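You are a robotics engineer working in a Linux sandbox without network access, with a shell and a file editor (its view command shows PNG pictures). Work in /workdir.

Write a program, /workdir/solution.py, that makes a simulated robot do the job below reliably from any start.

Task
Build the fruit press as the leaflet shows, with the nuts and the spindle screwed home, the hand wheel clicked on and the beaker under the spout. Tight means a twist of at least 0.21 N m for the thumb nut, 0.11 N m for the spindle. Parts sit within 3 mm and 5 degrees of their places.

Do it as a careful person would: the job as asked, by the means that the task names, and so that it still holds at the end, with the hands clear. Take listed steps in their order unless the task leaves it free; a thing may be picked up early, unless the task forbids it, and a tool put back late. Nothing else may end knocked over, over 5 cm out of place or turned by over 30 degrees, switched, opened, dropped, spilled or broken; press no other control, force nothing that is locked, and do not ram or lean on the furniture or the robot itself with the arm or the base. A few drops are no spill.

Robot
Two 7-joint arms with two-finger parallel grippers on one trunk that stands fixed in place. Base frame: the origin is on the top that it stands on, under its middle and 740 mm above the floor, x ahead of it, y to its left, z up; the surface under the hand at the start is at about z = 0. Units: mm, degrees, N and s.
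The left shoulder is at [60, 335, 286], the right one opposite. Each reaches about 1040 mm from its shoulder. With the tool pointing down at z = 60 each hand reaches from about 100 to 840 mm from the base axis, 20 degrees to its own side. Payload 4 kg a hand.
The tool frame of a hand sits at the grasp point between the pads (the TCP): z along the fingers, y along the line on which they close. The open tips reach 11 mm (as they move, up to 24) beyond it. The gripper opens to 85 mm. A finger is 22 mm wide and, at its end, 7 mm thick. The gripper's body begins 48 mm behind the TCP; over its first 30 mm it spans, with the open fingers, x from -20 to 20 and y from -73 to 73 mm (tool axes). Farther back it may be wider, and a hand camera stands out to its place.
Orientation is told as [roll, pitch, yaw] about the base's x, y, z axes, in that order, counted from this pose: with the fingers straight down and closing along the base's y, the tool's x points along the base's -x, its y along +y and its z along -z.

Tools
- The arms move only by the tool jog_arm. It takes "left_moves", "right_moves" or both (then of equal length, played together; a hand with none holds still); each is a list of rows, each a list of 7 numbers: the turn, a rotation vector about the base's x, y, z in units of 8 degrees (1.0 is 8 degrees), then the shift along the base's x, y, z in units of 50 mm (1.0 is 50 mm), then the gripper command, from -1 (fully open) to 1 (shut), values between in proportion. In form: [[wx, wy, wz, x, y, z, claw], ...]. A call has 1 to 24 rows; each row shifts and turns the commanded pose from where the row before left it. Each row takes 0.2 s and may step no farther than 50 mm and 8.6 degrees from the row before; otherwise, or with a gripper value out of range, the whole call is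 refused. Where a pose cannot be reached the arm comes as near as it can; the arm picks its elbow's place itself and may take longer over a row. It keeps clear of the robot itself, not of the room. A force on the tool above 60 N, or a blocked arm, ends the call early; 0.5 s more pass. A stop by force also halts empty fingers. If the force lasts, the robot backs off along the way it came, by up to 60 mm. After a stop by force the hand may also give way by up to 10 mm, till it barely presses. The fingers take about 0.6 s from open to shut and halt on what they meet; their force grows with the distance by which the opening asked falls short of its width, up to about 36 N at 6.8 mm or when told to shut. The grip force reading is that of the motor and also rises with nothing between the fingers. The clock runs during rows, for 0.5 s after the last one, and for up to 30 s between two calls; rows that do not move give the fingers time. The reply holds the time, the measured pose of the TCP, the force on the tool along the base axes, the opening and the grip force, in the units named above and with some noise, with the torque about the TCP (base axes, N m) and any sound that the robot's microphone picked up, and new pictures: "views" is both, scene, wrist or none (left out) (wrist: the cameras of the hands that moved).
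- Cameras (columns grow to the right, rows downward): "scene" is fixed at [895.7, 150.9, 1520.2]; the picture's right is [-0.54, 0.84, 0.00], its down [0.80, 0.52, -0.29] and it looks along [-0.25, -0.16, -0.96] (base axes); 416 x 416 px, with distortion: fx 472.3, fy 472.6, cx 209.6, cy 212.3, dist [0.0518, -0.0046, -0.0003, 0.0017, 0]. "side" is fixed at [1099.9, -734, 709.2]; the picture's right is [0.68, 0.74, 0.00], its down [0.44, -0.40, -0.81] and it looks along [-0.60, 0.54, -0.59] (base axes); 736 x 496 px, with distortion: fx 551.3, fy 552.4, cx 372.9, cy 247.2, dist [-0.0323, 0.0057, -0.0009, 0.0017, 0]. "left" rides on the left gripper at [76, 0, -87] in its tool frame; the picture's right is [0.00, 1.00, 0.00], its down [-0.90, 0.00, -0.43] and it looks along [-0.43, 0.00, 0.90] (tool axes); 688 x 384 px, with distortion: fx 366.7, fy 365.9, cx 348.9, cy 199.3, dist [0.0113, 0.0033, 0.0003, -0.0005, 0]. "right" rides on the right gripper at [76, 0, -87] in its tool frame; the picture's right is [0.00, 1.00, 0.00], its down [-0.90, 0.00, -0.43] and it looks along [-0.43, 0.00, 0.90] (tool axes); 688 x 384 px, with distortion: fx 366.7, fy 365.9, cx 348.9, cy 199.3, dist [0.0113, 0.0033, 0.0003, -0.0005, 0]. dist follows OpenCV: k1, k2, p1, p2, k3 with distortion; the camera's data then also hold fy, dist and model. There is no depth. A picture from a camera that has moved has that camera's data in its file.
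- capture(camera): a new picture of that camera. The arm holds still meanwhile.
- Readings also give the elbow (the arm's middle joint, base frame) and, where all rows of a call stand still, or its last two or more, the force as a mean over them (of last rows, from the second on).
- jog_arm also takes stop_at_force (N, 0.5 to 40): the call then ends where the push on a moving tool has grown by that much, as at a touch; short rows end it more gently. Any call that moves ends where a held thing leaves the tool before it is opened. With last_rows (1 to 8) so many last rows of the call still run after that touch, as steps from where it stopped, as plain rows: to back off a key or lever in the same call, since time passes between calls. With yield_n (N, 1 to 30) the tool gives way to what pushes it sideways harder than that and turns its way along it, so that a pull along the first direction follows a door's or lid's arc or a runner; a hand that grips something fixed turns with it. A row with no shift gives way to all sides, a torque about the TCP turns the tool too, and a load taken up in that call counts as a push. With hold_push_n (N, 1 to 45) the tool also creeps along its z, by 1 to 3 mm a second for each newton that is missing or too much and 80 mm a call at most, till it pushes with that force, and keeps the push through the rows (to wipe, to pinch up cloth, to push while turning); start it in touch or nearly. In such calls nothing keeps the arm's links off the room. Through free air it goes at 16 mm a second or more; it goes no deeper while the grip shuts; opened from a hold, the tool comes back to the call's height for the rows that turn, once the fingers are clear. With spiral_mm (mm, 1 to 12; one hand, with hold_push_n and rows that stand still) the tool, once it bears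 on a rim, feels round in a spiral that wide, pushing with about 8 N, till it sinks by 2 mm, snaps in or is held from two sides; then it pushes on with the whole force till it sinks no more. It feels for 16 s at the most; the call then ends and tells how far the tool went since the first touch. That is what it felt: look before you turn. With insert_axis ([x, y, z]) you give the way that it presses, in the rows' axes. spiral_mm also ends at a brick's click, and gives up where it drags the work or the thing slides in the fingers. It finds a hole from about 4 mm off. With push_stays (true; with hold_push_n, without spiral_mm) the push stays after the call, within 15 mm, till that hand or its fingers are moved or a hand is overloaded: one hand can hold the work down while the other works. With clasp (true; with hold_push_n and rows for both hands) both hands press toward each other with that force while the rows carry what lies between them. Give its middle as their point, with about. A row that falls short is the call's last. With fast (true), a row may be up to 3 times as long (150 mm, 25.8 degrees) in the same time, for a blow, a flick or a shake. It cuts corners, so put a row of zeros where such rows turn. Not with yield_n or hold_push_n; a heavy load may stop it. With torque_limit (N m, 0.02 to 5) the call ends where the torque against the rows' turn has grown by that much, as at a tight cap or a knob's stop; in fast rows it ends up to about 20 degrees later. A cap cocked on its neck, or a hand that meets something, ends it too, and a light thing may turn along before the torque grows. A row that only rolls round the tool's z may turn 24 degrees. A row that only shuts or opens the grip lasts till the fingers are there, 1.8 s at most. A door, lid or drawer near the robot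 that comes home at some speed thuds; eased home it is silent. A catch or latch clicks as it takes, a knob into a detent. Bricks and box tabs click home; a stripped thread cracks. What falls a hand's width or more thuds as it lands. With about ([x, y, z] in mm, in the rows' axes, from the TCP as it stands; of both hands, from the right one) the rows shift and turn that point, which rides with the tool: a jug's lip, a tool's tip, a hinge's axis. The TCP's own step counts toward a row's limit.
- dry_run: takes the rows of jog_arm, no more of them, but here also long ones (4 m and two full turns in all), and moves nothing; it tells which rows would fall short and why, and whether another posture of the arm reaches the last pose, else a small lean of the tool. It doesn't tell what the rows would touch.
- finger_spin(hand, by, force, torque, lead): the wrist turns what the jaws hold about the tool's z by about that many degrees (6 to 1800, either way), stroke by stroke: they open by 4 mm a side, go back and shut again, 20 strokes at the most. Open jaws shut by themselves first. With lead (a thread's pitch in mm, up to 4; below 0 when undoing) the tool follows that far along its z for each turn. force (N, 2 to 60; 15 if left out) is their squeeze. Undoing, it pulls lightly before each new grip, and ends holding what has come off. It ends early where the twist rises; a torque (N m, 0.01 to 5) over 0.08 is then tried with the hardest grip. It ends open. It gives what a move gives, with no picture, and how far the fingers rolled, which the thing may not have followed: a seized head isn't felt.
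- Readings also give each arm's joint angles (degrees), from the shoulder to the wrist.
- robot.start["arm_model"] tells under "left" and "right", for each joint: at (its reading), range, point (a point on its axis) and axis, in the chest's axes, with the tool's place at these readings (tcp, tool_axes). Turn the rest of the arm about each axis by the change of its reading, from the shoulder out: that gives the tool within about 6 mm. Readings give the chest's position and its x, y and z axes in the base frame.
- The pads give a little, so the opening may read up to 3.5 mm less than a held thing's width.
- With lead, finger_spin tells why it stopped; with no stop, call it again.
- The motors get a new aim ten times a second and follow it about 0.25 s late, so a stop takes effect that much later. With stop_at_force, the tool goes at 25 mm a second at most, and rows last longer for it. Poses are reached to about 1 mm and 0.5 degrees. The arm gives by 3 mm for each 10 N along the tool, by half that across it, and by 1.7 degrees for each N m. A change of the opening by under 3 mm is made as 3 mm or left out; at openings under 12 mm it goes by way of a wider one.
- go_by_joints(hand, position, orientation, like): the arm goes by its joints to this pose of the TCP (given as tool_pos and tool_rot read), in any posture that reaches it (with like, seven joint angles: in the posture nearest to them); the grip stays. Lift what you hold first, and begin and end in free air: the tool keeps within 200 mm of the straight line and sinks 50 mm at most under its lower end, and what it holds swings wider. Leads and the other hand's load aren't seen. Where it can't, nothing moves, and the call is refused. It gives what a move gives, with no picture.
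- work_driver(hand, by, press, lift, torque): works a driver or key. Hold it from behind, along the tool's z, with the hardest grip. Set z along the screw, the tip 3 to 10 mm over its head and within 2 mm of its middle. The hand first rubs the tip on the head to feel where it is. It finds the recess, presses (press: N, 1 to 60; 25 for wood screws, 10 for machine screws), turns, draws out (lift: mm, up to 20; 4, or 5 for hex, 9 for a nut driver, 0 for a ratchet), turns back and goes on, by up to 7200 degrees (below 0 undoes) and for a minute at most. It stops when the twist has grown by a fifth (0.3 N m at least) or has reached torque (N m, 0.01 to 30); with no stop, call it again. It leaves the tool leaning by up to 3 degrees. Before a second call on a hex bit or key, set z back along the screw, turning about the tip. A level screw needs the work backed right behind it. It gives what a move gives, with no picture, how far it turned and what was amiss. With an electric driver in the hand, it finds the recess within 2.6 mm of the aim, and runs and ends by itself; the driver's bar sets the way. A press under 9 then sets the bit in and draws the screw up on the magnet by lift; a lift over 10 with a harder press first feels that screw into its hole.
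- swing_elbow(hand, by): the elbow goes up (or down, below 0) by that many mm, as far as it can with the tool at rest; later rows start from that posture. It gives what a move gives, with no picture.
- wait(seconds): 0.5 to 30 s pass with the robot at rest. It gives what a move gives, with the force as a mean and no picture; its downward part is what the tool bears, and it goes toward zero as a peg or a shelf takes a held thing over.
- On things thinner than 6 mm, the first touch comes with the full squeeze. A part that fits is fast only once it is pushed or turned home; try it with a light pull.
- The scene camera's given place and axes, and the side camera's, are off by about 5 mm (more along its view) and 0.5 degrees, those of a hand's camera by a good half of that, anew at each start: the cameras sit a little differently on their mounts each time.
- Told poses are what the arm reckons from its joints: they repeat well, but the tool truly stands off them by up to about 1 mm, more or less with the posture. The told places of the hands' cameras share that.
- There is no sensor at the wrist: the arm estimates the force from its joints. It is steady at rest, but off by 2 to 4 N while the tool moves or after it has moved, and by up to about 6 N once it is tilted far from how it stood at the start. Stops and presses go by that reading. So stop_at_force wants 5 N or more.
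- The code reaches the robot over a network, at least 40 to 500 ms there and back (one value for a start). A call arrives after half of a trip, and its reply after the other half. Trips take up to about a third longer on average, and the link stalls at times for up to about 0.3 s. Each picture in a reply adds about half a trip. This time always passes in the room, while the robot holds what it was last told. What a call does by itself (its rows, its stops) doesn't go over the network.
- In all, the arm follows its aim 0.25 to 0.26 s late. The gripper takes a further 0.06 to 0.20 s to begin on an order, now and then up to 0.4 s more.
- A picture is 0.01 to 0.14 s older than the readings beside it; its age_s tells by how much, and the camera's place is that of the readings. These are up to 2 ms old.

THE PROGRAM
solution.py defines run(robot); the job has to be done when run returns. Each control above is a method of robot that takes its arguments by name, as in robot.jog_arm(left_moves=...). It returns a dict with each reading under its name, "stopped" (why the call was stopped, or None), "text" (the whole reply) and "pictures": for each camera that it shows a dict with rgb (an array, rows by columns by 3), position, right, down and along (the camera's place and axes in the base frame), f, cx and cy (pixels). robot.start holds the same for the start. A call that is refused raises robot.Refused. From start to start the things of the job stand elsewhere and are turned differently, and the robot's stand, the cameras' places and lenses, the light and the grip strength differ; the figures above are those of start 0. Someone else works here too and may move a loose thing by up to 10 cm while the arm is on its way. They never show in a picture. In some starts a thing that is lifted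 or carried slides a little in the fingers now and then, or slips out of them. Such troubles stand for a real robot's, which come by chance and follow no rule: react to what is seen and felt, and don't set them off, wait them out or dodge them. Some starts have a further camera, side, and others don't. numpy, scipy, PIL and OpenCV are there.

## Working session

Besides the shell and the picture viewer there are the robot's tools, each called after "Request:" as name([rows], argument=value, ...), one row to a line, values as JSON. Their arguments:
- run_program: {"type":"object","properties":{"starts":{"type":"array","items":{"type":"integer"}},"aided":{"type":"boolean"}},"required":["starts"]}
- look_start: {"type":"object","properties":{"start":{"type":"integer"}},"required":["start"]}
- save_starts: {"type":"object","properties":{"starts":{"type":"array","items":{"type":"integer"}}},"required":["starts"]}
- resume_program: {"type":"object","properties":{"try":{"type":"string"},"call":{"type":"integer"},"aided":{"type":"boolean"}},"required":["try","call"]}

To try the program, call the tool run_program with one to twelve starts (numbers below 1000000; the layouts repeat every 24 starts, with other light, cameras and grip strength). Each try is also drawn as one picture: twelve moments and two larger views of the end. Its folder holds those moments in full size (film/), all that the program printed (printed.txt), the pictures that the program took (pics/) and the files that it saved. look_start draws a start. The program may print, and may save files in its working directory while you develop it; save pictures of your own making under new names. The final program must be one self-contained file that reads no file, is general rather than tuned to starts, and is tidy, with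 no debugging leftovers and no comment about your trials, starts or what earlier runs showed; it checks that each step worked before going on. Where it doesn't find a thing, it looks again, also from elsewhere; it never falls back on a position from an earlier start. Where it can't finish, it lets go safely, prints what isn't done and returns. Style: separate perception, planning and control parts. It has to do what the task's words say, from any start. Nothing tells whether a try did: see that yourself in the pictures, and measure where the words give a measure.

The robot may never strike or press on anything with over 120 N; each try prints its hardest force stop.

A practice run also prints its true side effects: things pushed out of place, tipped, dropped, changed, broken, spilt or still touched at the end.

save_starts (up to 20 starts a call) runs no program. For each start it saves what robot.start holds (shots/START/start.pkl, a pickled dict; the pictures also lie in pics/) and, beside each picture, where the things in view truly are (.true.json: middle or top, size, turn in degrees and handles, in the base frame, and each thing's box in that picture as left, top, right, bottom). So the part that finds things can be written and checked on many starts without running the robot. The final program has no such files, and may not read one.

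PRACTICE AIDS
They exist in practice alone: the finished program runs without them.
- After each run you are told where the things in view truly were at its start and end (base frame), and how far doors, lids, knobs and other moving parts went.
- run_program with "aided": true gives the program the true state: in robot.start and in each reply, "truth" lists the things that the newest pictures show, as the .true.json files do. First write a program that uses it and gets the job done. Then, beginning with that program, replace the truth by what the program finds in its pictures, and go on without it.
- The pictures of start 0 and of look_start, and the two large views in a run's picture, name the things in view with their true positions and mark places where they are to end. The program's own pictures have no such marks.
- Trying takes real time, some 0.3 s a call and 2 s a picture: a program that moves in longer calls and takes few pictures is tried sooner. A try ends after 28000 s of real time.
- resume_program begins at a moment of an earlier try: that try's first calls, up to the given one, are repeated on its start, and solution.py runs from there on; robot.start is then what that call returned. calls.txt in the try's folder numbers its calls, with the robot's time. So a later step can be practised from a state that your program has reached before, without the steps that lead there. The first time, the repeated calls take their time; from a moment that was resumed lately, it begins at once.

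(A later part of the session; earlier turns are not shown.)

```bash
cd /workdir/dev; cat build.py hooks.py ed.py ex8.py lg.sh sh.sh
```

```text
"""build.py [final] [stop=N] [resume=RUN:CALL] [extra.py ...]"""
import glob,sys,pickle,base64
parts=[open(f).read().rstrip('\n') for f in sorted(glob.glob('/workdir/dev/src/[0-9]*.py'))]
if 'final' not in sys.argv:
    parts.append(open('/workdir/dev/hooks.py').read())
    for a in sys.argv[1:]:
        if a.startswith('stop='): parts.append('STOP_AFTER='+a[5:])
        elif a.startswith('resume='):
            r,c=a[7:].split(':'); s=pickle.load(open(glob.glob(f'/workdir/runs/{r}*/dump.pkl')[0],'rb'))['states'][int(c)]
            parts.append('RESUME=(%s,%r)'%(c,base64.b64encode(pickle.dumps(s))))
        else: parts.append(open(a).read())
open('/workdir/solution.py','w').write('\n\n\n'.join(parts)+'\n')
compile(open('/workdir/solution.py').read(),'s','exec')
# ---- development hooks
import pickle, base64, traceback, time as _time
np.set_printoptions(suppress=True, precision=1, linewidth=200)
RESUME = None
STOP_AFTER = 99
_log = open('log.txt', 'w'); _n = [0]; _records = []; _print = print; _truth = {}; _last = {}; _hunts = []; _said = [0]
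def log(*a):
    _print(*a, file=_log); _log.flush()
def print(*a):
    log('##', *a)
    if str(a[0]).startswith(('Trying', 'Not', 'The', 'Giving')):
        _said[0] += 1
        if _said[0] < 12 or not str(a[0]).startswith('Trying'): _print(_n[0], str(a[0])[:130])
def _note_truth(r):
    T = r.get('truth') or []
    _truth[_n[0]] = T
    for t in T:
        key = (t['name'], tuple(t['centre']), t.get('yaw'), t.get('tilt'))
        if not any(k[0] == key[0] and np.abs(np.subtract(k[1], key[1])).max() <= 1 and abs((k[3] or 0) - (key[3] or 0)) <= 1 and abs(k[2] - key[2]) <= 2 for k in _last):
            if _n[0]: log('   TRUE', t['name'], t['centre'], 'yaw', t.get('yaw'), 'tilt', t.get('tilt'))
            _last[key] = 1
_call = Link.call
def _hook_call(self, control, **kw):
    r = _call(self, control, **kw); _n[0] += 1
    side = kw.get('hand') or ('left' if 'left_moves' in kw else 'right' if 'right_moves' in kw else None)
    opt = {k: v for k, v in kw.items() if not k.endswith('moves') and k != 'hand'}
    if side:
        rows = kw.get(side + '_moves', [])
        extra = [l for l in r['text'].splitlines() if not l.startswith(('left_', 'right_', 'time_s', 'chest', 'truth', 'stopped')) and 'joints allow' not in l]
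        stop = (r['stopped'] or '').split(';')[0].replace('the force on the tool changed by as much as was asked', 'force').replace('stopped in row ', 'STOP').replace(f' ({side} hand)', '')
        log(f"{_n[0]} t{r['time_s']:.0f} {side[0]} {control[:3]}{len(rows)} {opt or ''} p{r[side+'_tool_pos']} r{r[side+'_tool_rot']} F{r[side+'_contact_force']} w{r[side+'_grip_width']}", stop, ' | '.join(extra)[:300], 'J', *np.round(r[side+'_joint angles']).astype(int))
    else: log(_n[0], control, opt)
    if r.get('pictures'): _note_truth(r)
    return r
Link.call = _hook_call
_vinit = View.__init__
def _hook_view(self, picture, *a, **k):
    _vinit(self, picture, *a, **k); self.number = _n[0]
View.__init__ = _hook_view
_names = {id(v): k for k, v in list(globals().items()) if isinstance(v, Shape)}
def _pack(t): return (t.name, _names.get(id(t.shape)), t.pose.copy())
def _packv(views): return [(v.number, v.told, v.pose, None if v.hand is None else (v.hand.pose, 2 * v.hand.shape.solids[-3].rings[0, 0, 1])) for v in views]
_fit = fit; _quiet = [0]
def fit(views, things, others, frame, spread, *a, **k):
    r = _fit(views, things, others, frame, spread, *a, **k)
    if _quiet[0]: return r
    d = inverse(frame) @ r.motion @ frame
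    rv = Rotation.from_matrix(d[:3, :3]).as_rotvec(degrees=True)
    P = r.motion @ things[0].pose
    log(f"   fit#{len(_records)} v{views[0].number} {things[0].name}x{len(things)} sup {r.support:.2f} ext {r.extent:.0f} d{d[:3,3]} {rv} -> {P[:3,3]} {heading(P):.1f} mid{moved(P, things[0].shape.middle)}")
    _records.append(dict(views=_packv(views), things=[_pack(t) for t in things], others=[_pack(t) for t in others], frame=frame, spread=spread, motion=r.motion.copy(), support=r.support))
    return r
_hunt = hunt
def hunt(views, part, colours, known, place, guesses):
    _quiet[0] = 1; r = _hunt(views, part, colours, known, place, guesses); _quiet[0] = 0
    _hunts.append(dict(views=_packv(views), part=_pack(part), colours=colours.astype(np.float16), known=[_pack(t) for t in known], place=np.array(place), guesses=guesses, result=r))
    log(f'   hunt#{len(_hunts) - 1}'); return r
_cal = calibrate
def calibrate(*a):
    r = _cal(*a)
    if r: log('   MOUNT', np.round(r[0][:3, 3], 2).tolist(), np.round(Rotation.from_matrix(r[0][:3, :3]).as_rotvec(degrees=True), 2).tolist(), np.round(r[1][:2, 3], 2).tolist())
    return r
_lose = Scene.lose
def _hook_lose(self, t): log('   LOSE', t.name, t.middle); _lose(self, t)
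Scene.lose = _hook_lose
def _state(job):
    S = job.scene; T = S.things; ix = {t: i for i, t in enumerate(T)}; h = job.handling if job.busy else None; A = job.lookout.arms
    return dict(things=[(t.name, t.pose.copy(), ix.get(t.host), t.lift, t.lost, t.sought, t.built and STEPS.index(t.built)) for t in T],
                fixtures=[t.pose for t in S.fixtures], ground=np.array(S.ground, np.float16),
                colours={k: [c[::max(1, len(c) // 150)].astype(np.uint8) for c in v] for k, v in S.colours.items()},
                active=A.index(job.lookout.active) if job.lookout.active else None,
                arms=[(a.mount, a.asked, a.yaw, a.aim.copy(), None if a.load is None else a.load.pose.copy(), list(a.limb.shunned)) for a in A],
                handling=h and (A.index(h.arm), ix[h.part], dict(vars(h.grasp)), ix.get(h.plan.host), dict(vars(h.seat)), h.plan.pick, h.placed))
def _restore(job, s):
    S = job.scene; T = S.things; A = job.lookout.arms
    for t, (n, p, h, l, lost, sought, b) in zip(T, s['things']):
        t.pose, t.host, t.lift, t.lost, t.sought, t.built = p, None if h is None else T[h], l, lost, sought, None if b is None else STEPS[b]
    S.fixtures = [Thing('leaflet', LEAFLET, p) for p in s['fixtures']]; S.ground = list(s['ground'].astype(float))
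    S.colours.update({k: [c.astype(np.float32) for c in v] for k, v in s['colours'].items()})
    job.lookout.active = None if s['active'] is None else A[s['active']]
    if s['handling']:
        a, p, g, h, seat, pick, placed = s['handling']
        job.handling = Handling(A[a], S, Transfer(0, A[a].limb, T[p], Grasp(**g), None if h is None else T[h], Seat(**seat), pick))
        job.handling.under_way, job.handling.placed = True, placed
    for a, (m, k, y, aim, load, sh) in zip(A, s['arms']):
        a.mount, a.asked, a.yaw, a.aim, a.limb.shunned = m, k, y, aim, sh
        if load is not None: a.load = job.handling.part.at(load)
_states = {}; _job = []
def _save(): pickle.dump(dict(records=_records, states=_states, truth=_truth, hunts=_hunts), open('dump.pkl', 'wb'))
_advance = Job.advance
def _hook_advance(self):
    _states.setdefault(_n[0], _state(self)); _save()
    done = len(STEPS) - len(self.scene.open_steps()); m = self.scene.missing()
    log(f'==== step {done} {self.scene.open_steps()[0].name}', 'EMPTY' if self.busy else f'SEARCH {m.name} {m.sought}' if m else 'TRANSFER', f'at call {_n[0]} cpu {_time.process_time():.0f}')
    if done >= STOP_AFTER: raise SystemExit
    return _advance(self)
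Job.advance = _hook_advance
def run(robot):
    job = Job(robot); t = _time.time(); _note_truth(robot.start); _job.append(job)
    log('wall', _time.strftime('%H:%M:%S'), 'cameras', list(robot.start.get('pictures', {})))
    if RESUME:
        _n[0] = RESUME[0]; _restore(job, pickle.loads(base64.b64decode(RESUME[1]))); Lookout.begin = lambda self: None
    try: job.run()
    except SystemExit: pass
    except Exception: log(traceback.format_exc()); _print(traceback.format_exc()[-400:])
    _print('built', len(STEPS) - len(job.scene.open_steps()), 'calls', _n[0], 'real', round(_time.time() - t), 'cpu', round(_time.process_time()))
    log('wall', _time.strftime('%H:%M:%S'))
    _states.setdefault(_n[0], _state(job)); _save()
def sub(path, old, new, count=1):
    path = {'G':'10_geometry','K':'20_kit','P':'30_perception','L':'40_planning','C':'50_control','J':'60_job'}.get(path, path)
    path = f'/workdir/dev/src/{path}.py' if path[0].isdigit() else path
    s = open(path).read()
    assert s.count(old) >= 1, (path, old)
    open(path, 'w').write(s.replace(old, new, count))
# ---- development only: drops parts on purpose
_drop = dict(k=None, steps=None, rng=None, jam=None)
_follow = Arm.follow
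def _follow_and_drop(self, poses, **o):
    if self.load and _drop['k'] is not None:
        k = _drop['k']
        if k < len(poses):
            _drop['k'] = None
            if k > 5: _follow(self, poses[:k - 4], **o); poses = poses[k - 4:]; k = 4
            chain = [self.aim] + poses[:k + 3]; rows = []; width = self.opening
            for i, (a, b) in enumerate(zip(chain, chain[1:])):
                off, r = step_between(a, b); off = off * min(1, 49.8 / max(norm(off), 1e-9)); r = r * min(1, 8.55 / max(norm(r), 1e-9))
                rows.append([*(r / 8), *(off / 50), 1 if i < k else 1 - 2 * min(width + 9, 85) / 85])
            rows += [[0] * 6 + [rows[-1][6]]] * 2
            self.link.call('jog_arm', **{self.side + '_moves': np.round(rows, 5).tolist()})
            for pose in chain: self.yaw = self.stance_of(pose)[5]
            self.aim = self.tool; self.asked = 0; self.hold()
            log('DROP', self.load.name, (self.tool @ self.load.pose)[:3, 3])
            return 'a drop was injected'
        _drop['k'] -= len(poses)
    return _follow(self, poses, **o)
Arm.follow = _follow_and_drop
_fetch = Handling.fetch
def _fetch_and_arm(self):
    if _drop['rng'] is None:
        rng = _drop['rng'] = np.random.default_rng(int(self.scene.base.pose[0, 3] * 100))
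        _drop['steps'] = set(rng.permutation(8)[:DROPS[0]].tolist()) | set((8 + rng.permutation(9)[:DROPS[1]]).tolist()); _drop['jam'] = rng.choice([12, 13, 14, 0, 0, 0])
        log('DROPS', sorted(_drop['steps']), 'jam', _drop['jam'])
    step = STEPS.index(self.scene.open_steps()[0]); _drop['k'] = None
    if self.plan.host is self.scene.base and step in _drop['steps']:
        _drop['steps'].discard(step); _drop['k'] = int(_drop['rng'].integers(3, 48))
    _fetch(self)
Handling.fetch = _fetch_and_arm
_screw = Handling.screw
def _screw_and_jam(self):
    _drop['k'] = None
    if STEPS.index(self.scene.open_steps()[0]) == _drop['jam']:
        _drop['jam'] = None; self.arm.load, self.part.pose = None, self.plan.target(self.seat.thread)
        self.arm.spin(480, self.seat.pitch, 0.3); raise Trouble('a jam was injected')
    _screw(self)
Handling.screw = _screw_and_jam
_build = Job.build
def _build_on(self):
    self.ACTIONS = 14
    for _ in range(4):
        try: return _build(self)
        except Failure as e:
            print('Giving up on a step:', e); self.leave(); S = self.scene; step = S.open_steps()[0]; Lookout.begin = lambda self: None
            if step.name in ('beam', 'spindle'): return
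            part = min((t for t in S.things if t.name == step.name and not t.built), key=lambda t: (not t.lost, not t.fallen))
            if not part.lost: S.fixtures.append(replace(part))
            part.pose, part.host, part.built, part.lost = S.base.pose @ step.pose, S.base, step, False
Job.build = _build_on
DROPS = 2, 4
#!/bin/bash
# lg.sh RUN from to : log lines between calls
f=$(ls -d /workdir/runs/$1* | head -1)/log.txt
awk -v a=$2 -v b=$3 '/^[0-9]+ /{n=$1} n>=a&&n<=b' $f | tr -d "'" | sed 's/, /,/g; s/  */ /g; s/\[ /[/g; s/{views: wrist}/LOOK/; s/stop_at_force: /f/' | cut -c1-${4:-200}
#!/bin/bash
./lg.sh $1 $2 $3 ${4:-140} | grep -a "^##\|^====\|TRUE\|LOSE\|DROP\|STOP\|held thing\|reach\|hunt#" | grep -av "## touched\|## find" | sed 's/ J [-0-9 ]*$//; s/ cpu [0-9]*//; s/Trying again,as/T:/'
```

```bash
cd /workdir/dev; cat lib.py; cat t44.py; ls ../runs; ls ../runs/015*
```

```text
import glob,json,pickle,sys,time,re,os
import builtins
for _f in sorted(glob.glob('/workdir/dev/src/[0-9]*.py')): exec(compile(open(_f).read(),_f,'exec'))
np.set_printoptions(suppress=True,precision=2,linewidth=170)
def picture(f):
    f=f[:-4] if f.endswith('.png') else f
    p=json.load(open(f+'.json')); p['rgb']=cv2.imread(f+'.png')[...,::-1].copy(); return p
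def load(f,mount=np.eye(4),opening=85):
    v=View(picture(f),mount)
    if 'left' in f or 'right' in f: v.hand=Thing('hand',hand_shape(opening),v.told@inverse(CAMERA_IN_TOOL))
    return v
def truth(folder):
    T={}
    for f in glob.glob(folder+'/000_*.true.json'):
        d=json.load(open(f)); d=d if isinstance(d,list) else d.get('things',d)
        for t in d: T[(t['name'],tuple(t['centre']))]=t
    return list(T.values())
def wire(v,things,scale=2,box=None):
    """picture with the outlines that ray casting predicts"""
    h,w=v.rgb.shape[:2]; x0,y0,x1,y1=box or (0,0,w,h)
    U,V=np.meshgrid(np.arange(x0*scale,x1*scale),np.arange(y0*scale,y1*scale))
    px=np.c_[(U.ravel()+.5)/scale-.5,(V.ravel()+.5)/scale-.5]
    out=[v.cast(things,px[i:i+100000]) for i in range(0,len(px),100000)]
    d,n,m=(np.concatenate(x) for x in zip(*out)); d=d.reshape(U.shape); n=n.reshape(*U.shape,3); m=m.reshape(U.shape)
    e=np.zeros(U.shape,bool)
    e[:,1:]|=(m[:,1:]!=m[:,:-1])|((n[:,1:]*n[:,:-1]).sum(2)<.88)|(np.abs(d[:,1:]-d[:,:-1])>5)
    e[1:]|=(m[1:]!=m[:-1])|((n[1:]*n[:-1]).sum(2)<.88)|(np.abs(d[1:]-d[:-1])>5)
    im=cv2.resize(v.rgb[y0:y1,x0:x1,::-1],None,fx=scale,fy=scale,interpolation=cv2.INTER_CUBIC).clip(0,255).astype(np.uint8)
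    im[e&((U+V)%4<2)]=(0,255,0)
    return im
def hcat(ims):
    h=max(i.shape[0] for i in ims)
    return np.hstack([np.pad(i,((0,h-i.shape[0]),(0,4),(0,0))) for i in ims])
def vcat(ims):
    w=max(i.shape[1] for i in ims)
    return np.vstack([np.pad(i,((0,4),(0,w-i.shape[1]),(0,0))) for i in ims])
M21=nudge([-0.06,3.4,3.26,0.09,-0.25,0.11])
P21=shift(504,252.07)@turn(z=9.5)
def truth_things(items):
    out=[]
    for t in items:
        n,(x,y,z),a=t['name'],t['centre'],t.get('yaw',0) or 0
        if n=='fruit press base': out.append(Thing('base',BASE,shift(x,y)@turn(z=a-90)@shift(-28.5)))
        elif n=='stave': out.append(Thing('stave',STAVE,shift(x,y,z-51)@turn(z=a+90)))
        elif n=='cross beam': out.append(Thing('beam',BEAM,shift(x,y,z-10)@turn(z=a+90)))
        elif n=='black hoop': out.append(Thing(n,BLACK_HOOP,shift(x,y,z-8)@turn(z=a-90)))
        elif n=='brass hoop': out.append(Thing(n,BRASS_HOOP,shift(x,y,z-8)@turn(z=a-90)))
        elif n=='plunger': out.append(Thing(n,PLUNGER,shift(x,y,z-51)))
        elif n=='thumb nut': out.append(Thing('nut',NUT,shift(x,y,z-12)))
        elif n=='juice beaker': out.append(Thing('beaker',BEAKER,shift(x,y,z-24)))
    st=[t for t in out if t.name=='stave']
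    if len(st)==8:
        c=np.mean([t.pose[:3,3] for t in st],0); out.append(Thing('rack',RACK,shift(c[0],c[1])@turn(z=heading(st[0].pose))))
    return out
def dots(o,scale=2,box=None,im=None):
    v=o.view; h,w=v.rgb.shape[:2]
    if im is None: im=cv2.resize(v.rgb[...,::-1],None,fx=scale,fy=scale,interpolation=cv2.INTER_CUBIC).clip(0,255).astype(np.uint8)
    if len(o.points):
        off,tr=o.matches(np.zeros(len(o.points)),.8)
        for p,t in zip(o.pixels,tr/o.weights.clip(1e-6)):
            cv2.circle(im,tuple(int(round(x)) for x in (p+.5)*scale-.5),1,(0,255,0) if t>.4 else (255,0,255),-1)
    if box=='auto' and len(o.points):
        a=np.maximum(o.pixels.min(0)-15,0)*scale; b=(o.pixels.max(0)+15)*scale; im=im[int(a[1]):int(b[1]),int(a[0]):int(b[0])]
    return im
def pstr(T): return '(%.2f %.2f %.2f | %.2f %.2f %.2f)'%(*T[:3,3],*Rotation.from_matrix(T[:3,:3]).as_euler('xyz',degrees=True))
from scipy.spatial import cKDTree
def dimfit(make,p0,views,poses,others=None,sig=(1,1,1,.2,.2,.3),psig=3,rounds=4,first=(4,4,1,0,0,3),show=True):
    """fits the dimensions p0 (dict) of make(p) with a loose pose per view"""
    names=list(p0); p=np.array([p0[k] for k in names],float); start=p.copy()
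    mk=lambda p: make(type('P',(),dict(zip(names,p))))
    lines=lambda sh:[np.vstack(x) for x in zip(*(s.lines() for s in sh.solids))]
    poses=[P.copy() for P in poses]; others=others or [[]]*len(views); sig=np.array(sig,float)
    sh=mk(p)
    if first is not None:
        for i,v in enumerate(views): poses[i]=fit([v],[Thing('x',sh,poses[i])],others[i],poses[i]@shift(*sh.middle),first).motion@poses[i]
    pri=np.zeros((len(views),6))
    for rd in range(rounds):
        sh=mk(p); S,E=lines(sh); L=norm(E-S,axis=1); cnt=np.where(L>8.6,np.round(L/2.5),1).astype(int)
        line=np.repeat(np.arange(len(S)),cnt); share=np.concatenate([(np.arange(n)+.5)/n for n in cnt])[:,None]
        pts=S[line]*(1-share)+E[line]*share; tree=cKDTree(pts); D=[]
        for k in range(len(p)):
            q=p.copy(); q[k]+=.01; S2,E2=lines(mk(q)); D.append(((S2[line]*(1-share)+E2[line]*share)-pts)/.01)
        D=np.array(D); n=len(p)+6*len(views); J=[]; O=[]
        for i,v in enumerate(views):
            o=Outline(v,[Thing('x',sh,poses[i])],others[i],8); fr=poses[i]@shift(*sh.middle); r=o.rates(fr)
            idx=tree.query(moved(inverse(poses[i]),o.points))[1]
            j=np.zeros((len(idx),n)); j[:,:len(p)]=np.einsum('knd,nd->nk',D[:,idx],r[:,:3]); j[:,len(p)+6*i:len(p)+6*i+6]=r*sig
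            J.append(j); O.append(o)
        x=np.zeros(n)
        for blur in ((3,2.5,2,1.5) if rd==0 else (2,1.5,1.2,1)) if rd<2 else (1.2,1,.8,.8):
            A=np.diag(np.r_[np.full(len(p),1/psig**2),np.ones(n-len(p))]); b=np.r_[(start-p)/psig**2,-pri.ravel()]; sup=0;ext=0
            for o,j in zip(O,J):
                off,t=o.matches(j@x,blur); A=A+j.T@(j*t[:,None]); b=b+j.T@(off*t); sup+=t.sum(); ext+=o.weights.sum()
            x=np.linalg.solve(A,b)
        p=p+x[:len(p)]; d=x[len(p):].reshape(-1,6); pri+=d
        for i in range(len(views)):
            poses[i]=poses[i]@shift(*sh.middle)@nudge(d[i]*sig)@shift(*-sh.middle)
    sd=np.sqrt(np.diag(np.linalg.inv(A)))
    print('support %.2f'%(sup/ext),' '.join('%s=%.2f(%.2f)'%z for z in zip(names,p,sd)))
    if show:
        for P in poses: print('  ',pstr(P))
    return mk(p),poses
class Run:
    def __init__(s,name):
        s.dir=glob.glob(f'/workdir/runs/{name}*')[0]; d=pickle.load(open(s.dir+'/dump.pkl','rb')); s.records=d['records']; s.states=d['states']
        s.files=sorted(glob.glob(s.dir+'/pics/*[te].json')); s.files=[f for f in s.files if 'true' not in f]
        s.pos=np.array([json.load(open(f))['position'] for f in s.files]); s.mount=None; s.shots='/workdir/shots/%d/pics'%(int(s.dir.split('start')[-1])%24)
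        s.views={v[0]:v for r in s.records for v in r['views']}
    def file(s,n): return s.files[norm(s.pos-s.views[n][1][:3,3],axis=1).argmin()][:-5]
    def view(s,n):
        _,told,pose,hand=s.views[n]; v=View(picture(s.file(n))); v.pose=pose if s.mount is None else told@s.mount; v.number=n
        if hand: v.hand=Thing('hand',hand_shape(round(hand[1])),hand[0])
        return v
    def rec(s,i):
        r=s.records[i]; un=lambda L:[Thing(n,globals()[sh],p) for n,sh,p in L]
        return [s.view(v[0]) for v in r['views']],un(r['things']),un(r['others']),r['frame'],r['spread'],r['motion']
    def find(s,name): return [i for i,r in enumerate(s.records) if r['things'][0][0]==name and r['views'][0][3] is not None and r['views'][0][0]>13]
def crop(v,thing,scale=3,pad=14,overlay=None):
    px=v.project(moved(thing.pose,thing.shape.corners)); h,w=v.rgb.shape[:2]
    x0,y0=np.clip(px.min(0)-pad,0,[w-8,h-8]).astype(int); x1,y1=np.clip(px.max(0)+pad,8,[w,h]).astype(int)
    return wire(v,overlay,scale,(x0,y0,x1,y1)) if overlay else cv2.resize(v.rgb[y0:y1,x0:x1,::-1],None,fx=scale,fy=scale,interpolation=cv2.INTER_CUBIC).clip(0,255).astype(np.uint8)
def recal(R):
    ids=[i for i in R.find('base') if len(R.records[i]['things'])==1 and R.records[i]['spread'][0]==6]
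    V=[R.rec(i)[0][0] for i in ids]; _,T,O,*_=R.rec(ids[0]); b=T[0]; b.pose[2,3]=0
    R.mount,b.pose=calibrate(V,b,O); R.base=b; return R
def table_views(Rs,name,shape,period=0,maxn=14,first=(5,5,0,0,0,6),until=None):
    """all views that show a thing still on the table"""
    out=[]
    for R in Rs:
        seen=set(); tr=[t for t in truth_things(truth(R.shots)) if t.name==name]
        for i,r in enumerate(R.records):
            n=r['views'][0][0]
            if n in seen or n<14 or r['views'][0][3] is None: continue
            seen.add(n); V,T,O,fr,sp,mo=R.rec(i); v=V[0]
            for t in T+O:
                if t.name==name and abs(t.pose[2,3])<4:
                    P=t.pose.copy(); P[2,3]=0; P=shift(*P[:3,3])@turn(z=heading(P))
                    if tr: P=min(tr,key=lambda q:norm(q.pose[:3,3]-P[:3,3])).pose
                    th=Thing(name,shape,P)
                    if v.shows(moved(P,shape.corners)).mean()>.6:
                        oth=[o for o in T+O if o is not t]
                        f=fit([v],[th],oth,centre_frame(th),first if period else first[:3]+(0,0,0))
                        if f.support>.4: out.append((norm(v.pose[:3,3]-P[:3,3]),f.extent,v,f.motion@P,oth))
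    out.sort(key=lambda o:-o[1]); return [o[2:] for o in out[:maxn]]
def show(views,shape,fn,n=5,scale=3,name='x'):
    ims=[]
    for v,P,O in views[:n]:
        t=Thing(name,shape,P); o=Outline(v,[t],O,4); ims.append(dots(o,scale,'auto'))
    cv2.imwrite('/workdir/tmp/'+fn,hcat(ims))
def drops(name):
    R=Run(name); D=pickle.load(open(R.dir+'/drops.pkl','rb')); TR=pickle.load(open(R.dir+'/dump.pkl','rb'))['truth']
    for d in D:
        for v in d['views']: R.views[v[0]]=v
        d['V']=[R.view(v[0]) for v in d['views']]
        for v in d['V']: v.doubt=0
        d['K']=[Thing(n,globals()[sh],p) for n,sh,p in d['known']]
        d['truth']=[t for v in d['views'] for t in TR.get(v[0],[])]
    return R,D
def state(run,call):
    R=Run(run); s=R.states[call]; S=Scene(); T=S.things
    for t,(n,p,h,l,lost,sought,b) in zip(T,s['things']):
        t.pose,t.host,t.lift,t.lost,t.sought,t.built=p,None if h is None else T[h],l,lost,sought,None if b is None else STEPS[b]
    S.fixtures=[Thing('leaflet',LEAFLET,p) for p in s['fixtures']]; S.ground=list(s['ground'].astype(float))
    S.colours.update({k:[c.astype(np.float32) for c in v] for k,v in s['colours'].items()})
    limbs=[Limb([60,335*k,286]) for k in (1,-1)]
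    for l,a in zip(limbs,s['arms']): l.shunned=list(a[5])
    return R,S,limbs
def lastviews(R,call,n=2,overlay=None,scale=1):
    ns=sorted(k for k in R.views if k<=call)[-n:]
    return [wire(R.view(k),overlay,scale) if overlay else R.view(k).rgb[...,::-1].astype(np.uint8) for k in ns]
def huntviews(R,i,overlay=False):
    h=pickle.load(open(R.dir+'/dump.pkl','rb'))['hunts'][i]
    for v in h['views']: R.views[v[0]]=v
    V=[R.view(v[0]) for v in h['views']]
    part=Thing(h['part'][0],globals()[h['part'][1]],h['result'][1])
    return h,V,part
def pplan(p):
    return p and f"{p.part.name}@{p.part.middle.round()} {'L' if p.limb.shoulder[1]>0 else 'R'} cost {p.cost:.1f} w{p.grasp.width} -> {p.host and p.host.name} {p.target()[:3,3].round()} tilt {angle_between(p.target()[:3,2],UP):.0f}"
def topmap(S,extra=(),size=900,spots=()):
    im=np.full((size,size,3),255,np.uint8); k=size/1300
    P=lambda p:(int((650-p[1])*k),int((1000-p[0])*k))
    g=np.array(S.ground); h=g[ConvexHull(g).vertices]; cv2.polylines(im,[np.array([P(p) for p in h])],True,(200,200,200),1)
    for t in list(S.known())+list(extra):
        for s in t.shape.solids:
            c=moved(t.pose,s.rings.reshape(-1,3)); hull=cv2.convexHull(np.array([P(p) for p in c]))
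            cv2.polylines(im,[hull],True,(0,0,255) if t in extra else (0,140,0) if t.fallen else (0,0,0),1)
    for y in (335,-335): cv2.circle(im,P((60,y)),6,(255,0,0),-1)
    for p in spots: cv2.circle(im,P(p),4,(255,0,255),-1)
    return im[:int(1050*k)]
from lib import *
def table_chroma(p):
    v=View(p); g=np.stack(np.meshgrid(np.arange(250,750,8),np.arange(-500,700,8),[0]),-1).reshape(-1,3).astype(float)
    g=g[v.shows(g)]
    if len(g)<200: return None
    px=v.project(g).round().astype(int); c=v.rgb[px[:,1],px[:,0]]
    c=c[(c.max(1)<245)&(c.sum(1)>150)]
    if len(c)<100: return None
    l=np.log(c+6); rb=l[:,0]-l[:,2]; k=rb<np.percentile(rb,50)
    return np.median(np.c_[l[k,0]-l[k,1],l[k,1]-l[k,2],c[k,1]],0)
for d in sorted(glob.glob('/workdir/runs/01[345]_start*'))+sorted(glob.glob('/workdir/shots/*'))[:0]:
    out=[]
    for cam in ('scene','left','right'):
        fs=sorted(glob.glob(d+f'/pics/*_{cam}.png'))[:40:3]
        c=[x for x in (table_chroma(picture(f)) for f in fs) if x is not None]
        if c: c=np.array(c); out.append('%s %5.2f %5.2f|%5.2f %5.2f sd %.2f %.2f'%(cam[0],*c[0,:2],*np.median(c,0)[:2],*c.std(0)[:2]))
    print(d[-11:],'  '.join(out))
003_start21
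004_start21
005_start21
006_start1
006_start2
006_start21
006_start4
007_start21
007_start3
008_start3
009_start3
010_start3
011_start3
012_start3
013_start24
013_start25
013_start26
013_start28
013_start29
013_start30
013_start31
013_start32
014_start24
014_start28
014_start33
014_start34
014_start35
014_start36
014_start37
014_start38
014_start39
014_start40
014_start41
014_start42
015_start48
015_start49
015_start50
015_start51
015_start52
015_start53
015_start54
015_start55
015_start56
015_start57
015_start65
015_start66
../runs/015_start48:
calls.txt
dump.pkl
film
film.png
log.txt
pics
printed.txt
solution.py

../runs/015_start49:
calls.txt
dump.pkl
film
film.png
log.txt
pics
printed.txt
solution.py

../runs/015_start50:
calls.txt
dump.pkl
film
film.png
log.txt
pics
printed.txt
solution.py

../runs/015_start51:
calls.txt
dump.pkl
film
film.png
log.txt
pics
printed.txt
solution.py

../runs/015_start52:
calls.txt
dump.pkl
film
film.png
log.txt
pics
printed.txt
solution.py

../runs/015_start53:
calls.txt
dump.pkl
film
film.png
log.txt
pics
printed.txt
solution.py

../runs/015_start54:
calls.txt
dump.pkl
film
film.png
log.txt
pics
printed.txt
solution.py

../runs/015_start55:
calls.txt
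dump.pkl
film
film.png
log.txt
pics
printed.txt
solution.py

../runs/015_start56:
calls.txt
dump.pkl
film
film.png
log.txt
pics
printed.txt
solution.py

../runs/015_start57:
calls.txt
dump.pkl
film
film.png
log.txt
pics
printed.txt
solution.py

../runs/015_start65:
calls.txt
dump.pkl
film
film.png
log.txt
pics
printed.txt
solution.py

../runs/015_start66:
calls.txt
dump.pkl
film
film.png
log.txt
pics
printed.txt
solution.py
```

```bash
cd /workdir/dev; ./lg.sh 015_start52 636 700 170 | grep -av "fit#" | cut -c1-230 | head -90
```

```text
636 t3431 l jog3 p[537.0,271.9,273.1] r[0.1,-1.0,-37.5] F[1.4,-1.4,1.0] w42.0 J -31 45 -77 80 43 87 175
 LOSE spindle [537.2 271.3 242.9]
637 t3433 l jog1 p[537.0,271.9,273.1] r[0.1,-1.0,-37.5] F[1.1,-1.6,1.1] w39.2 J -31 45 -77 80 43 87 175
638 t3434 l jog5 p[537.0,272.3,315.6] r[0.1,-1.0,-37.5] F[1.2,-1.3,-0.5] w39.2 J -31 45 -82 74 45 95 175
==== step 14 spindle SEARCH spindle False at call 638 cpu 404
639 t3436 l jog4 p[536.4,272.1,400.1] r[0.1,-1.0,-37.5] F[-0.3,-0.9,0.9] w39.2 J -26 46 -93 59 52 112 175
640 t3444 l go_0 {position: [390.0,584.9,380.0],orientation: [0.0,0.0,180.0],like: [0,15,0,90,0,75,0]} p[389.4,585.0,380.4] r[0.2,0.1,180.0] F[1.0,-1.9,2.2] w39.2 J -38 1
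641 t3449 l jog21 p[456.2,219.9,416.3] r[0.0,0.1,32.4] F[0.6,0.2,1.1] w39.2 J -9 17 -35 70 9 96 124
642 t3450 l jog1 LOOK p[456.2,220.3,416.2] r[-0.1,0.1,32.5] F[0.6,0.1,1.2] w85.3 J -9 16 -35 70 9 96 123
643 t3454 l jog13 p[574.1,182.8,416.4] r[-0.1,0.0,112.3] F[0.5,-2.4,1.0] w85.3 J 10 35 -16 39 10 107 47
644 t3455 l jog1 LOOK p[574.1,182.8,416.3] r[-0.1,0.0,112.3] F[0.5,-2.2,0.9] w85.3 J 10 35 -16 39 10 107 47
645 t3460 l jog18 p[597.3,348.0,416.5] r[-0.1,-0.1,-127.7] F[0.3,-3.0,-0.3] w85.3 J 1 34 8 38 -4 108 -48
646 t3460 l jog1 LOOK p[597.2,347.8,416.7] r[-0.1,-0.1,-127.8] F[0.3,-2.9,-0.1] w85.3 J 1 34 8 38 -4 108 -48
647 t3464 l jog13 p[472.2,342.6,416.3] r[0.1,-0.1,-47.5] F[0.5,-1.5,-0.2] w85.3 J 14 14 22 71 -5 96 -126
648 t3465 l jog1 LOOK p[472.2,342.6,416.3] r[0.1,-0.1,-47.5] F[0.3,-1.6,-0.1] w85.3 J 14 14 22 71 -5 96 -126
 hunt#6
## hunt spindle 92 [538. 272. 233.] 0
==== step 14 spindle TRANSFER at call 648 cpu 432
## PLAN spindle left 0.22 28 0.0 base
649 t3497 l jog17 p[536.8,271.8,333.8] r[-0.1,-0.2,-166.1] F[1.0,-0.1,0.5] w60.3 J 6 24 0 72 0 85 -21
650 t3498 l jog1 LOOK p[536.7,271.9,334.0] r[0.0,-0.2,-166.0] F[1.0,0.0,0.7] w60.3 J 6 24 0 72 0 85 -21
651 t3502 l jog4 p[537.9,271.7,309.3] r[0.0,-0.2,-166.5] F[-0.6,-0.8,1.1] w40.5 J 6 24 -1 75 0 81 -20
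652 t3503 l jog1 LOOK p[537.9,271.7,309.8] r[0.0,-0.2,-166.5] F[-0.5,-0.7,1.3] w40.5 J 6 24 -1 75 0 81 -20
653 t3508 l jog10 {f9} p[538.2,271.5,263.4] r[0.0,-0.2,-166.5] F[-0.1,-1.8,0.4] w40.5 J 6 26 -1 81 0 73 -21
654 t3519 l fin0 {by: -1800,lead: np.float64(-1.5),torque: 0.6000000000000001} p[537.5,271.2,268.6] r[-0.1,0.4,24.0] F[1.2,-2.2,-2.8] w27.6 it has come off its thread and
655 t3520 l jog1 p[537.5,271.2,268.5] r[-0.1,0.4,24.0] F[1.1,-2.2,-2.6] w27.6 J 47 42 78 82 -41 88 -176
## grip spindle 27.6
656 t3522 l jog15 {f20} p[537.4,271.1,316.4] r[-0.1,0.4,24.0] F[0.1,-0.5,0.8] w0.0 STOP10: the held thing left the tool J 47 42 84 76 -42 97 -175
## Trying again,as the left arm was stopped: stopped in row 10 (left hand): the held thing left the tool; the commanded pose is now the measured one.
==== step 14 spindle EMPTY at call 656 cpu 437
657 t3524 l jog3 p[537.4,271.1,316.3] r[-0.1,0.4,24.0] F[-0.1,-0.4,0.9] w0.0 J 47 42 84 76 -42 97 -175
 LOSE spindle [537.9 271.2 286.8]
658 t3525 l jog1 p[537.4,271.1,316.3] r[-0.1,0.4,24.0] F[0.0,-0.5,1.2] w40.0 J 47 42 84 76 -42 97 -175
659 t3527 l jog5 p[538.1,271.1,359.4] r[-0.1,0.4,24.0] F[-0.5,-0.4,0.0] w40.0 J 46 42 89 68 -44 106 -175
==== step 14 spindle SEARCH spindle False at call 659 cpu 438
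660 t3529 l jog4 p[538.1,271.1,400.1] r[-0.1,0.4,24.0] F[-0.9,-2.2,1.1] w40.0 J 43 44 95 60 -49 114 -176
661 t3540 l go_0 {position: [390.0,584.9,380.0],orientation: [0.0,0.0,180.0],like: [0,15,0,90,0,75,0]} p[389.6,585.6,380.2] r[0.2,0.1,-179.9] F[2.5,-1.2,0.6] w40.0 J -36 
662 t3545 l jog21 p[456.9,218.6,416.7] r[0.0,-0.1,32.5] F[0.6,-1.2,-0.5] w40.0 J -8 17 -35 70 10 96 123
663 t3547 l jog1 LOOK p[456.8,218.8,416.5] r[0.0,-0.1,32.5] F[0.5,-1.1,-0.7] w84.8 J -8 17 -35 70 10 96 123
664 t3550 l jog13 p[574.2,182.8,416.4] r[0.0,-0.1,112.3] F[-1.5,-1.7,0.6] w84.8 J 10 35 -16 39 10 107 47
665 t3551 l jog1 LOOK p[574.1,183.0,416.5] r[0.0,-0.1,112.2] F[-1.7,-1.4,0.4] w84.8 J 10 35 -16 39 10 107 47
666 t3556 l jog18 p[596.7,348.0,415.9] r[-0.3,0.1,-127.8] F[0.6,-1.5,-0.7] w84.8 J 1 34 8 39 -4 107 -48
667 t3557 l jog1 LOOK p[596.3,347.2,416.7] r[-0.3,0.1,-127.8] F[0.7,-1.1,0.3] w84.8 J 1 34 8 39 -4 107 -48
668 t3560 l jog13 p[473.9,342.1,416.3] r[-0.2,-0.3,-47.6] F[-0.1,-0.9,0.2] w84.8 J 14 14 22 71 -6 96 -125
669 t3561 l jog1 LOOK p[473.9,342.2,416.4] r[-0.2,-0.3,-47.7] F[-0.5,-0.8,0.2] w84.8 J 14 14 22 71 -6 96 -125
 hunt#7
## hunt spindle 92 [538. 271. 234.] 0
==== step 14 spindle TRANSFER at call 669 cpu 465
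## PLAN spindle left 0.22 28 0.0 base
670 t3592 l jog17 p[538.4,271.2,333.3] r[-0.1,0.0,-166.2] F[-0.4,-1.1,0.9] w60.1 J 7 24 0 72 0 85 -21
671 t3593 l jog1 LOOK p[538.3,271.3,333.6] r[0.0,0.1,-166.1] F[-0.2,-0.9,0.8] w60.1 J 7 24 0 72 0 85 -21
672 t3598 l jog4 p[537.8,270.9,309.9] r[-0.1,0.0,-166.1] F[0.9,-0.8,1.3] w40.0 J 7 24 0 75 0 81 -21
673 t3599 l jog1 LOOK p[537.8,270.9,310.2] r[0.0,0.1,-166.1] F[0.7,-1.0,1.0] w40.0 J 7 24 0 75 0 81 -21
674 t3604 l jog10 {f9} p[537.6,270.7,262.8] r[0.3,-0.3,-166.3] F[0.3,-0.9,1.4] w40.0 J 6 26 -1 82 0 73 -20
675 t3615 l fin0 {by: -1800,lead: np.float64(-1.5),torque: 0.6000000000000001} p[537.5,270.6,268.2] r[-0.1,0.3,23.8] F[-1.1,-1.6,-2.3] w28.0 it has come off its thread an
676 t3616 l jog1 p[537.5,270.6,268.1] r[-0.1,0.3,23.8] F[-1.2,-1.5,-1.9] w28.0 J 48 42 78 83 -41 88 -176
## grip spindle 28.0
677 t3620 l jog15 {f20} p[537.7,270.3,343.6] r[-0.1,0.3,23.8] F[0.3,-0.9,-1.1] w28.0 J 47 42 87 71 -43 102 -175
678 t3626 l jog24 p[538.4,270.9,343.9] r[0.1,-0.1,-156.2] F[-1.4,-2.0,-2.8] w28.0 J 32 27 43 71 -18 89 -16
679 t3632 l jog24 p[538.2,270.6,344.1] r[-0.1,-0.2,23.7] F[-0.3,-1.7,-2.4] w28.0 J 10 23 4 70 -2 86 151
680 t3633 l jog2 p[538.1,270.6,337.3] r[0.0,-0.1,23.8] F[-0.2,-2.3,-0.9] w28.0 J 10 23 4 71 -2 85 151
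681 t3634 l jog1 LOOK p[538.2,270.6,337.6] r[-0.1,-0.2,23.8] F[0.0,-1.8,-0.8] w28.0 J 10 23 4 71 -2 85 151
682 t3638 l jog6 p[537.5,270.7,310.4] r[0.0,0.5,23.8] F[-1.1,-2.7,-0.6] w28.0 J 9 24 4 75 -2 82 151
683 t3639 l jog1 p[537.1,271.0,311.0] r[0.0,0.5,23.8] F[-1.0,-2.6,-0.7] w28.0 J 9 24 4 75 -2 82 151
684 t3641 l jog7 {f9} p[537.1,271.0,276.6] r[-0.3,0.8,23.8] F[1.6,-2.1,-1.4] w28.0 J 10 25 5 80 -3 76 152
685 t3643 l jog5 {f7} p[537.3,270.8,268.5] r[-0.2,0.9,23.8] F[2.2,-2.6,-0.6] w28.0 J 10 26 5 80 -3 75 152
## touched False -3.0
686 t3686 l fin0 {by: 480,lead: np.float64(1.5),torque: 0.3} p[536.7,270.9,269.4] r[0.6,0.2,83.5] F[-0.1,-1.9,-0.1] w42.0 fingers rolled: 480.0 | strokes: 4 J 1 26 -10 80
687 t3687 l jog1 p[537.1,271.9,269.4] r[0.1,0.3,83.5] F[-1.3,-1.1,1.0] w42.0 J 0 26 -10 81 4 74 86
688 t3751 l fin0 {by: 1800,lead: np.float64(1.5),torque: 0.3} p[535.2,270.6,268.9] r[0.3,0.0,-36.7] F[0.4,-1.8,1.7] w42.0 fingers rolled: 840.0 | strokes: 6 J -30 43 -73 
689 t3810 l fin0 {by: 1800,lead: np.float64(1.5),torque: 0.3} p[536.6,269.8,268.7] r[-0.1,0.0,-36.3] F[0.0,-2.7,0.0] w42.0 fingers rolled: 720.0 | strokes: 5 J -30 44 -74
690 t3882 l fin0 {by: 1800,lead: np.float64(1.5),torque: 0.3} p[536.8,270.5,270.3] r[-0.2,0.7,-36.4] F[0.6,-1.7,0.8] w42.0 fingers rolled: 900.0 | strokes: 6 J -29 44 -73
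691 t3942 l fin0 {by: 1800,lead: np.float64(1.5),torque: 0.3} p[536.7,269.7,271.2] r[-0.1,0.3,-36.8] F[-0.4,-2.1,-0.5] w42.0 fingers rolled: 720.0 | strokes: 5 J -30 44 -
## Trying again,as the spindle does not screw home.
==== step 14 spindle EMPTY at call 691 cpu 475
692 t3943 l jog3 p[536.7,269.7,271.2] r[-0.1,0.3,-36.8] F[-0.4,-2.1,-0.6] w42.0 J -30 44 -74 79 42 87 176
 LOSE spindle [537.1 272.1 242.9]
693 t3944 l jog1 p[536.7,269.7,271.1] r[-0.1,0.3,-36.8] F[-0.4,-2.2,-0.5] w39.2 J -30 44 -74 79 42 87 176
694 t3946 l jog5 p[537.0,270.1,314.1] r[-0.1,0.3,-36.8] F[0.1,-3.3,0.5] w39.2 J -29 44 -79 73 43 95 176
## Giving up on a step: the spindle could not be put in its place
695 t3947 l jog4 p[536.5,270.1,399.5] r[-0.1,0.3,-36.8] F[-0.3,-2.2,-0.1] w39.2 J -25 45 -90 58 50 112 176
696 t3955 l go_0 {position: [390.0,584.9,380.0],orientation: [0.0,0.0,180.0],like: [0,15,0,90,0,75,0]} p[390.1,585.6,380.3] r[0.2,0.0,179.9] F[0.1,-3.1,-0.8] w39.2 J -38 
697 t3956 l jog1 p[389.8,584.4,380.2] r[-0.3,0.2,-179.6] F[0.0,-2.9,-0.9] w39.2 J -38 14 0 77 0 89 37
## Not fitted: spindle,wheel,beaker.
wall 12:55:46
```

```bash
cd /workdir/dev; ./lg.sh 015_start52 600 636 260 | grep -av "fit#" | cut -c1-260 | tail -42; ./sh.sh 015_start52 560 636
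```

```text
## Trying again,as the block is not where it should be.
==== step 14 spindle SEARCH block False at call 606 cpu 382
607 t3030 l jog24 p[584.0,95.6,439.5] r[14.2,21.3,-178.8] F[0.3,-0.4,-0.4] w60.1 J 8 20 -21 65 4 71 -25
608 t3031 l jog1 LOOK p[584.0,95.5,439.4] r[14.2,21.2,-178.8] F[0.3,-0.5,-0.3] w85.3 J 8 20 -21 65 4 71 -25
609 t3035 l jog12 p[645.4,500.9,445.6] r[-6.4,14.9,177.9] F[1.0,-1.3,1.7] w85.3 J -19 33 -10 38 8 93 14
610 t3036 l jog1 LOOK p[645.4,500.9,445.6] r[-6.4,14.9,177.9] F[0.8,-1.2,1.9] w85.3 J -19 33 -10 38 8 93 14
## find block 0.48 [436. 606.]
611 t3042 l jog7 p[656.6,284.7,449.7] r[2.2,25.5,178.9] F[0.7,0.6,2.0] w85.3 J -5 22 -16 59 7 74 -7
612 t3043 l jog1 LOOK p[656.6,284.7,449.7] r[2.3,25.5,179.0] F[0.6,0.6,2.2] w85.3 J -5 22 -16 58 7 74 -7
## find block 0.48 [436. 606.]
613 t3054 l jog16 p[394.0,747.3,431.4] r[12.7,9.6,-90.1] F[1.0,-3.3,1.6] w85.3 J -46 20 14 62 -11 84 -31
614 t3054 l jog1 LOOK p[394.0,746.9,431.7] r[12.7,9.7,-90.2] F[0.7,-3.0,1.5] w85.3 J -46 20 14 62 -10 84 -31
## find block 0.55 [435. 606.]
==== step 14 spindle TRANSFER at call 614 cpu 399
## PLAN spindle left 0.35 28 0.0 base
615 t3065 l jog12 p[435.0,606.9,146.0] r[-0.3,0.2,-148.2] F[0.1,-0.8,1.4] w60.1 J -37 31 -2 97 1 52 3
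616 t3065 l jog1 LOOK p[435.0,606.8,145.8] r[-0.3,0.2,-148.2] F[0.1,-0.8,1.5] w60.1 J -37 31 -2 97 1 52 3
617 t3067 l jog4 p[435.5,605.4,121.4] r[-0.1,-0.3,-148.2] F[1.1,-1.1,0.9] w40.0 J -37 33 -2 98 1 49 3
618 t3068 l jog1 LOOK p[435.6,605.5,121.9] r[-0.1,-0.3,-148.2] F[1.0,-1.0,0.7] w40.0 J -37 33 -2 98 1 49 4
619 t3071 l jog10 {f9} p[435.9,605.4,75.6] r[-0.1,-0.3,-147.7] F[1.0,-0.4,3.3] w40.0 J -37 38 -1 100 1 42 3
620 t3072 l jog1 p[435.9,605.4,75.5] r[-0.1,-0.3,-147.7] F[1.5,-0.4,2.9] w28.0 J -37 38 -1 100 1 42 3
## grip spindle 28.0
621 t3075 l jog11 {f20} p[435.8,606.0,130.7] r[-0.1,-0.3,-147.7] F[2.3,-1.2,-0.5] w28.0 J -37 32 -1 97 1 51 3
622 t3082 l jog24 p[479.0,464.5,358.1] r[0.0,-0.1,-155.6] F[-0.1,0.9,-1.9] w28.0 J -20 18 -3 76 1 86 -7
623 t3085 l jog15 p[537.8,272.1,338.3] r[0.2,0.2,-166.0] F[0.1,0.6,0.2] w28.0 J -1 24 -12 71 5 85 -25
624 t3086 l jog1 LOOK p[537.9,272.0,338.4] r[0.2,0.2,-166.0] F[0.2,0.6,0.4] w28.0 J -1 24 -12 71 5 85 -25
625 t3090 l jog6 p[538.4,271.3,311.2] r[0.2,0.2,-166.0] F[0.2,0.0,-0.4] w28.0 J -1 24 -12 75 5 81 -25
626 t3090 l jog1 p[537.3,271.3,310.7] r[0.2,0.2,-166.0] F[1.5,-0.1,0.3] w28.0 J -1 24 -12 75 5 80 -25
627 t3092 l jog7 {f9} p[537.1,271.4,277.6] r[0.5,0.5,-166.0] F[0.0,-0.2,0.1] w28.0 J -1 25 -12 80 5 74 -25
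628 t3094 l jog5 {f7} p[537.7,271.1,269.3] r[0.6,0.4,-166.1] F[-1.3,0.2,1.2] w28.0 J -1 26 -12 81 5 73 -25
## touched False -2.5
629 t3129 l fin0 {by: 480,lead: np.float64(1.5),torque: 0.3} p[537.1,271.6,268.7] r[-0.6,0.0,73.7] F[-0.2,-0.8,0.6] w42.0 fingers rolled: 480.0 | strokes: 4 J -16 30 -38 81 18 75 84
630 t3130 l jog1 p[537.3,271.8,269.9] r[-0.1,-0.1,73.7] F[0.1,-0.1,-0.7] w42.0 J -16 30 -38 80 18 76 84
631 t3192 l fin0 {by: 1800,lead: np.float64(1.5),torque: 0.3} p[535.7,272.2,270.4] r[0.1,-0.5,-36.0] F[0.1,-1.5,0.2] w42.0 fingers rolled: 830.0 | strokes: 6 J -30 43 -73 80 41 85 175
632 t3252 l fin0 {by: 1800,lead: np.float64(1.5),torque: 0.3} p[536.5,272.4,271.2] r[0.1,-0.6,-36.4] F[-1.4,-1.4,0.3] w42.0 fingers rolled: 720.0 | strokes: 5 J -31 43 -74 80 42 86 175
633 t3311 l fin0 {by: 1800,lead: np.float64(1.5),torque: 0.3} p[536.1,271.1,272.7] r[0.3,-0.5,-36.4] F[-0.8,-0.3,0.8] w42.0 fingers rolled: 720.0 | strokes: 5 J -30 43 -74 80 41 86 176
634 t3370 l fin0 {by: 1800,lead: np.float64(1.5),torque: 0.3} p[537.5,269.4,272.5] r[0.2,-0.4,-36.7] F[0.2,-0.9,1.1] w42.0 fingers rolled: 720.0 | strokes: 5 J -30 44 -74 80 42 86 175
635 t3430 l fin0 {by: 1800,lead: np.float64(1.5),torque: 0.3} p[537.0,271.9,273.1] r[0.1,-1.0,-37.5] F[1.3,-1.5,1.3] w42.0 fingers rolled: 720.0 | strokes: 5 J -31 45 -77 80 43 87 175
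## Trying again,as the spindle does not screw home.
==== step 14 spindle EMPTY at call 635 cpu 403
636 t3431 l jog3 p[537.0,271.9,273.1] r[0.1,-1.0,-37.5] F[1.4,-1.4,1.0] w42.0 J -31 45 -77 80 43 87 175
 LOSE spindle [537.2 271.3 242.9]
 TRUE thumb nut [539.0,374.0,247.0] yaw -22.0 tilt 0
## grip nut 29.3
 TRUE thumb nut [539.0,373.0,291.0] yaw 178.0 tilt 1
575 t2732 l jog6 {f7} p[538.7,373.6,272.1] r[0.1,0.6,33.1] F[-0.9,-2.5,1.6] w29.3 STOP6: force
 TRUE thumb nut [539.0,374.0,247.0] yaw 153.0 tilt 0
## seated nut True [0.7 0.1 0.4] [-0.4 -0.4 -0. ]
==== step 14 spindle TRANSFER at call 584
## PLAN spindle left 0.35 28 0.0 base
 LOSE block [435.7 606.2 23.6]
## T: the block is not where it should be.
==== step 14 spindle SEARCH block False at call 586
==== step 14 spindle TRANSFER at call 594
## PLAN spindle left 0.35 28 0.0 base
 LOSE block [435.6 605.7 23.6]
## T: the block is not where it should be.
==== step 14 spindle SEARCH block False at call 596
==== step 14 spindle TRANSFER at call 604
## PLAN spindle left 0.35 28 0.0 base
 LOSE block [435. 606. 23.6]
## T: the block is not where it should be.
==== step 14 spindle SEARCH block False at call 606
==== step 14 spindle TRANSFER at call 614
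## PLAN spindle left 0.35 28 0.0 base
## grip spindle 28.0
## T: the spindle does not screw home.
==== step 14 spindle EMPTY at call 635
 LOSE spindle [537.2 271.3 242.9]
```

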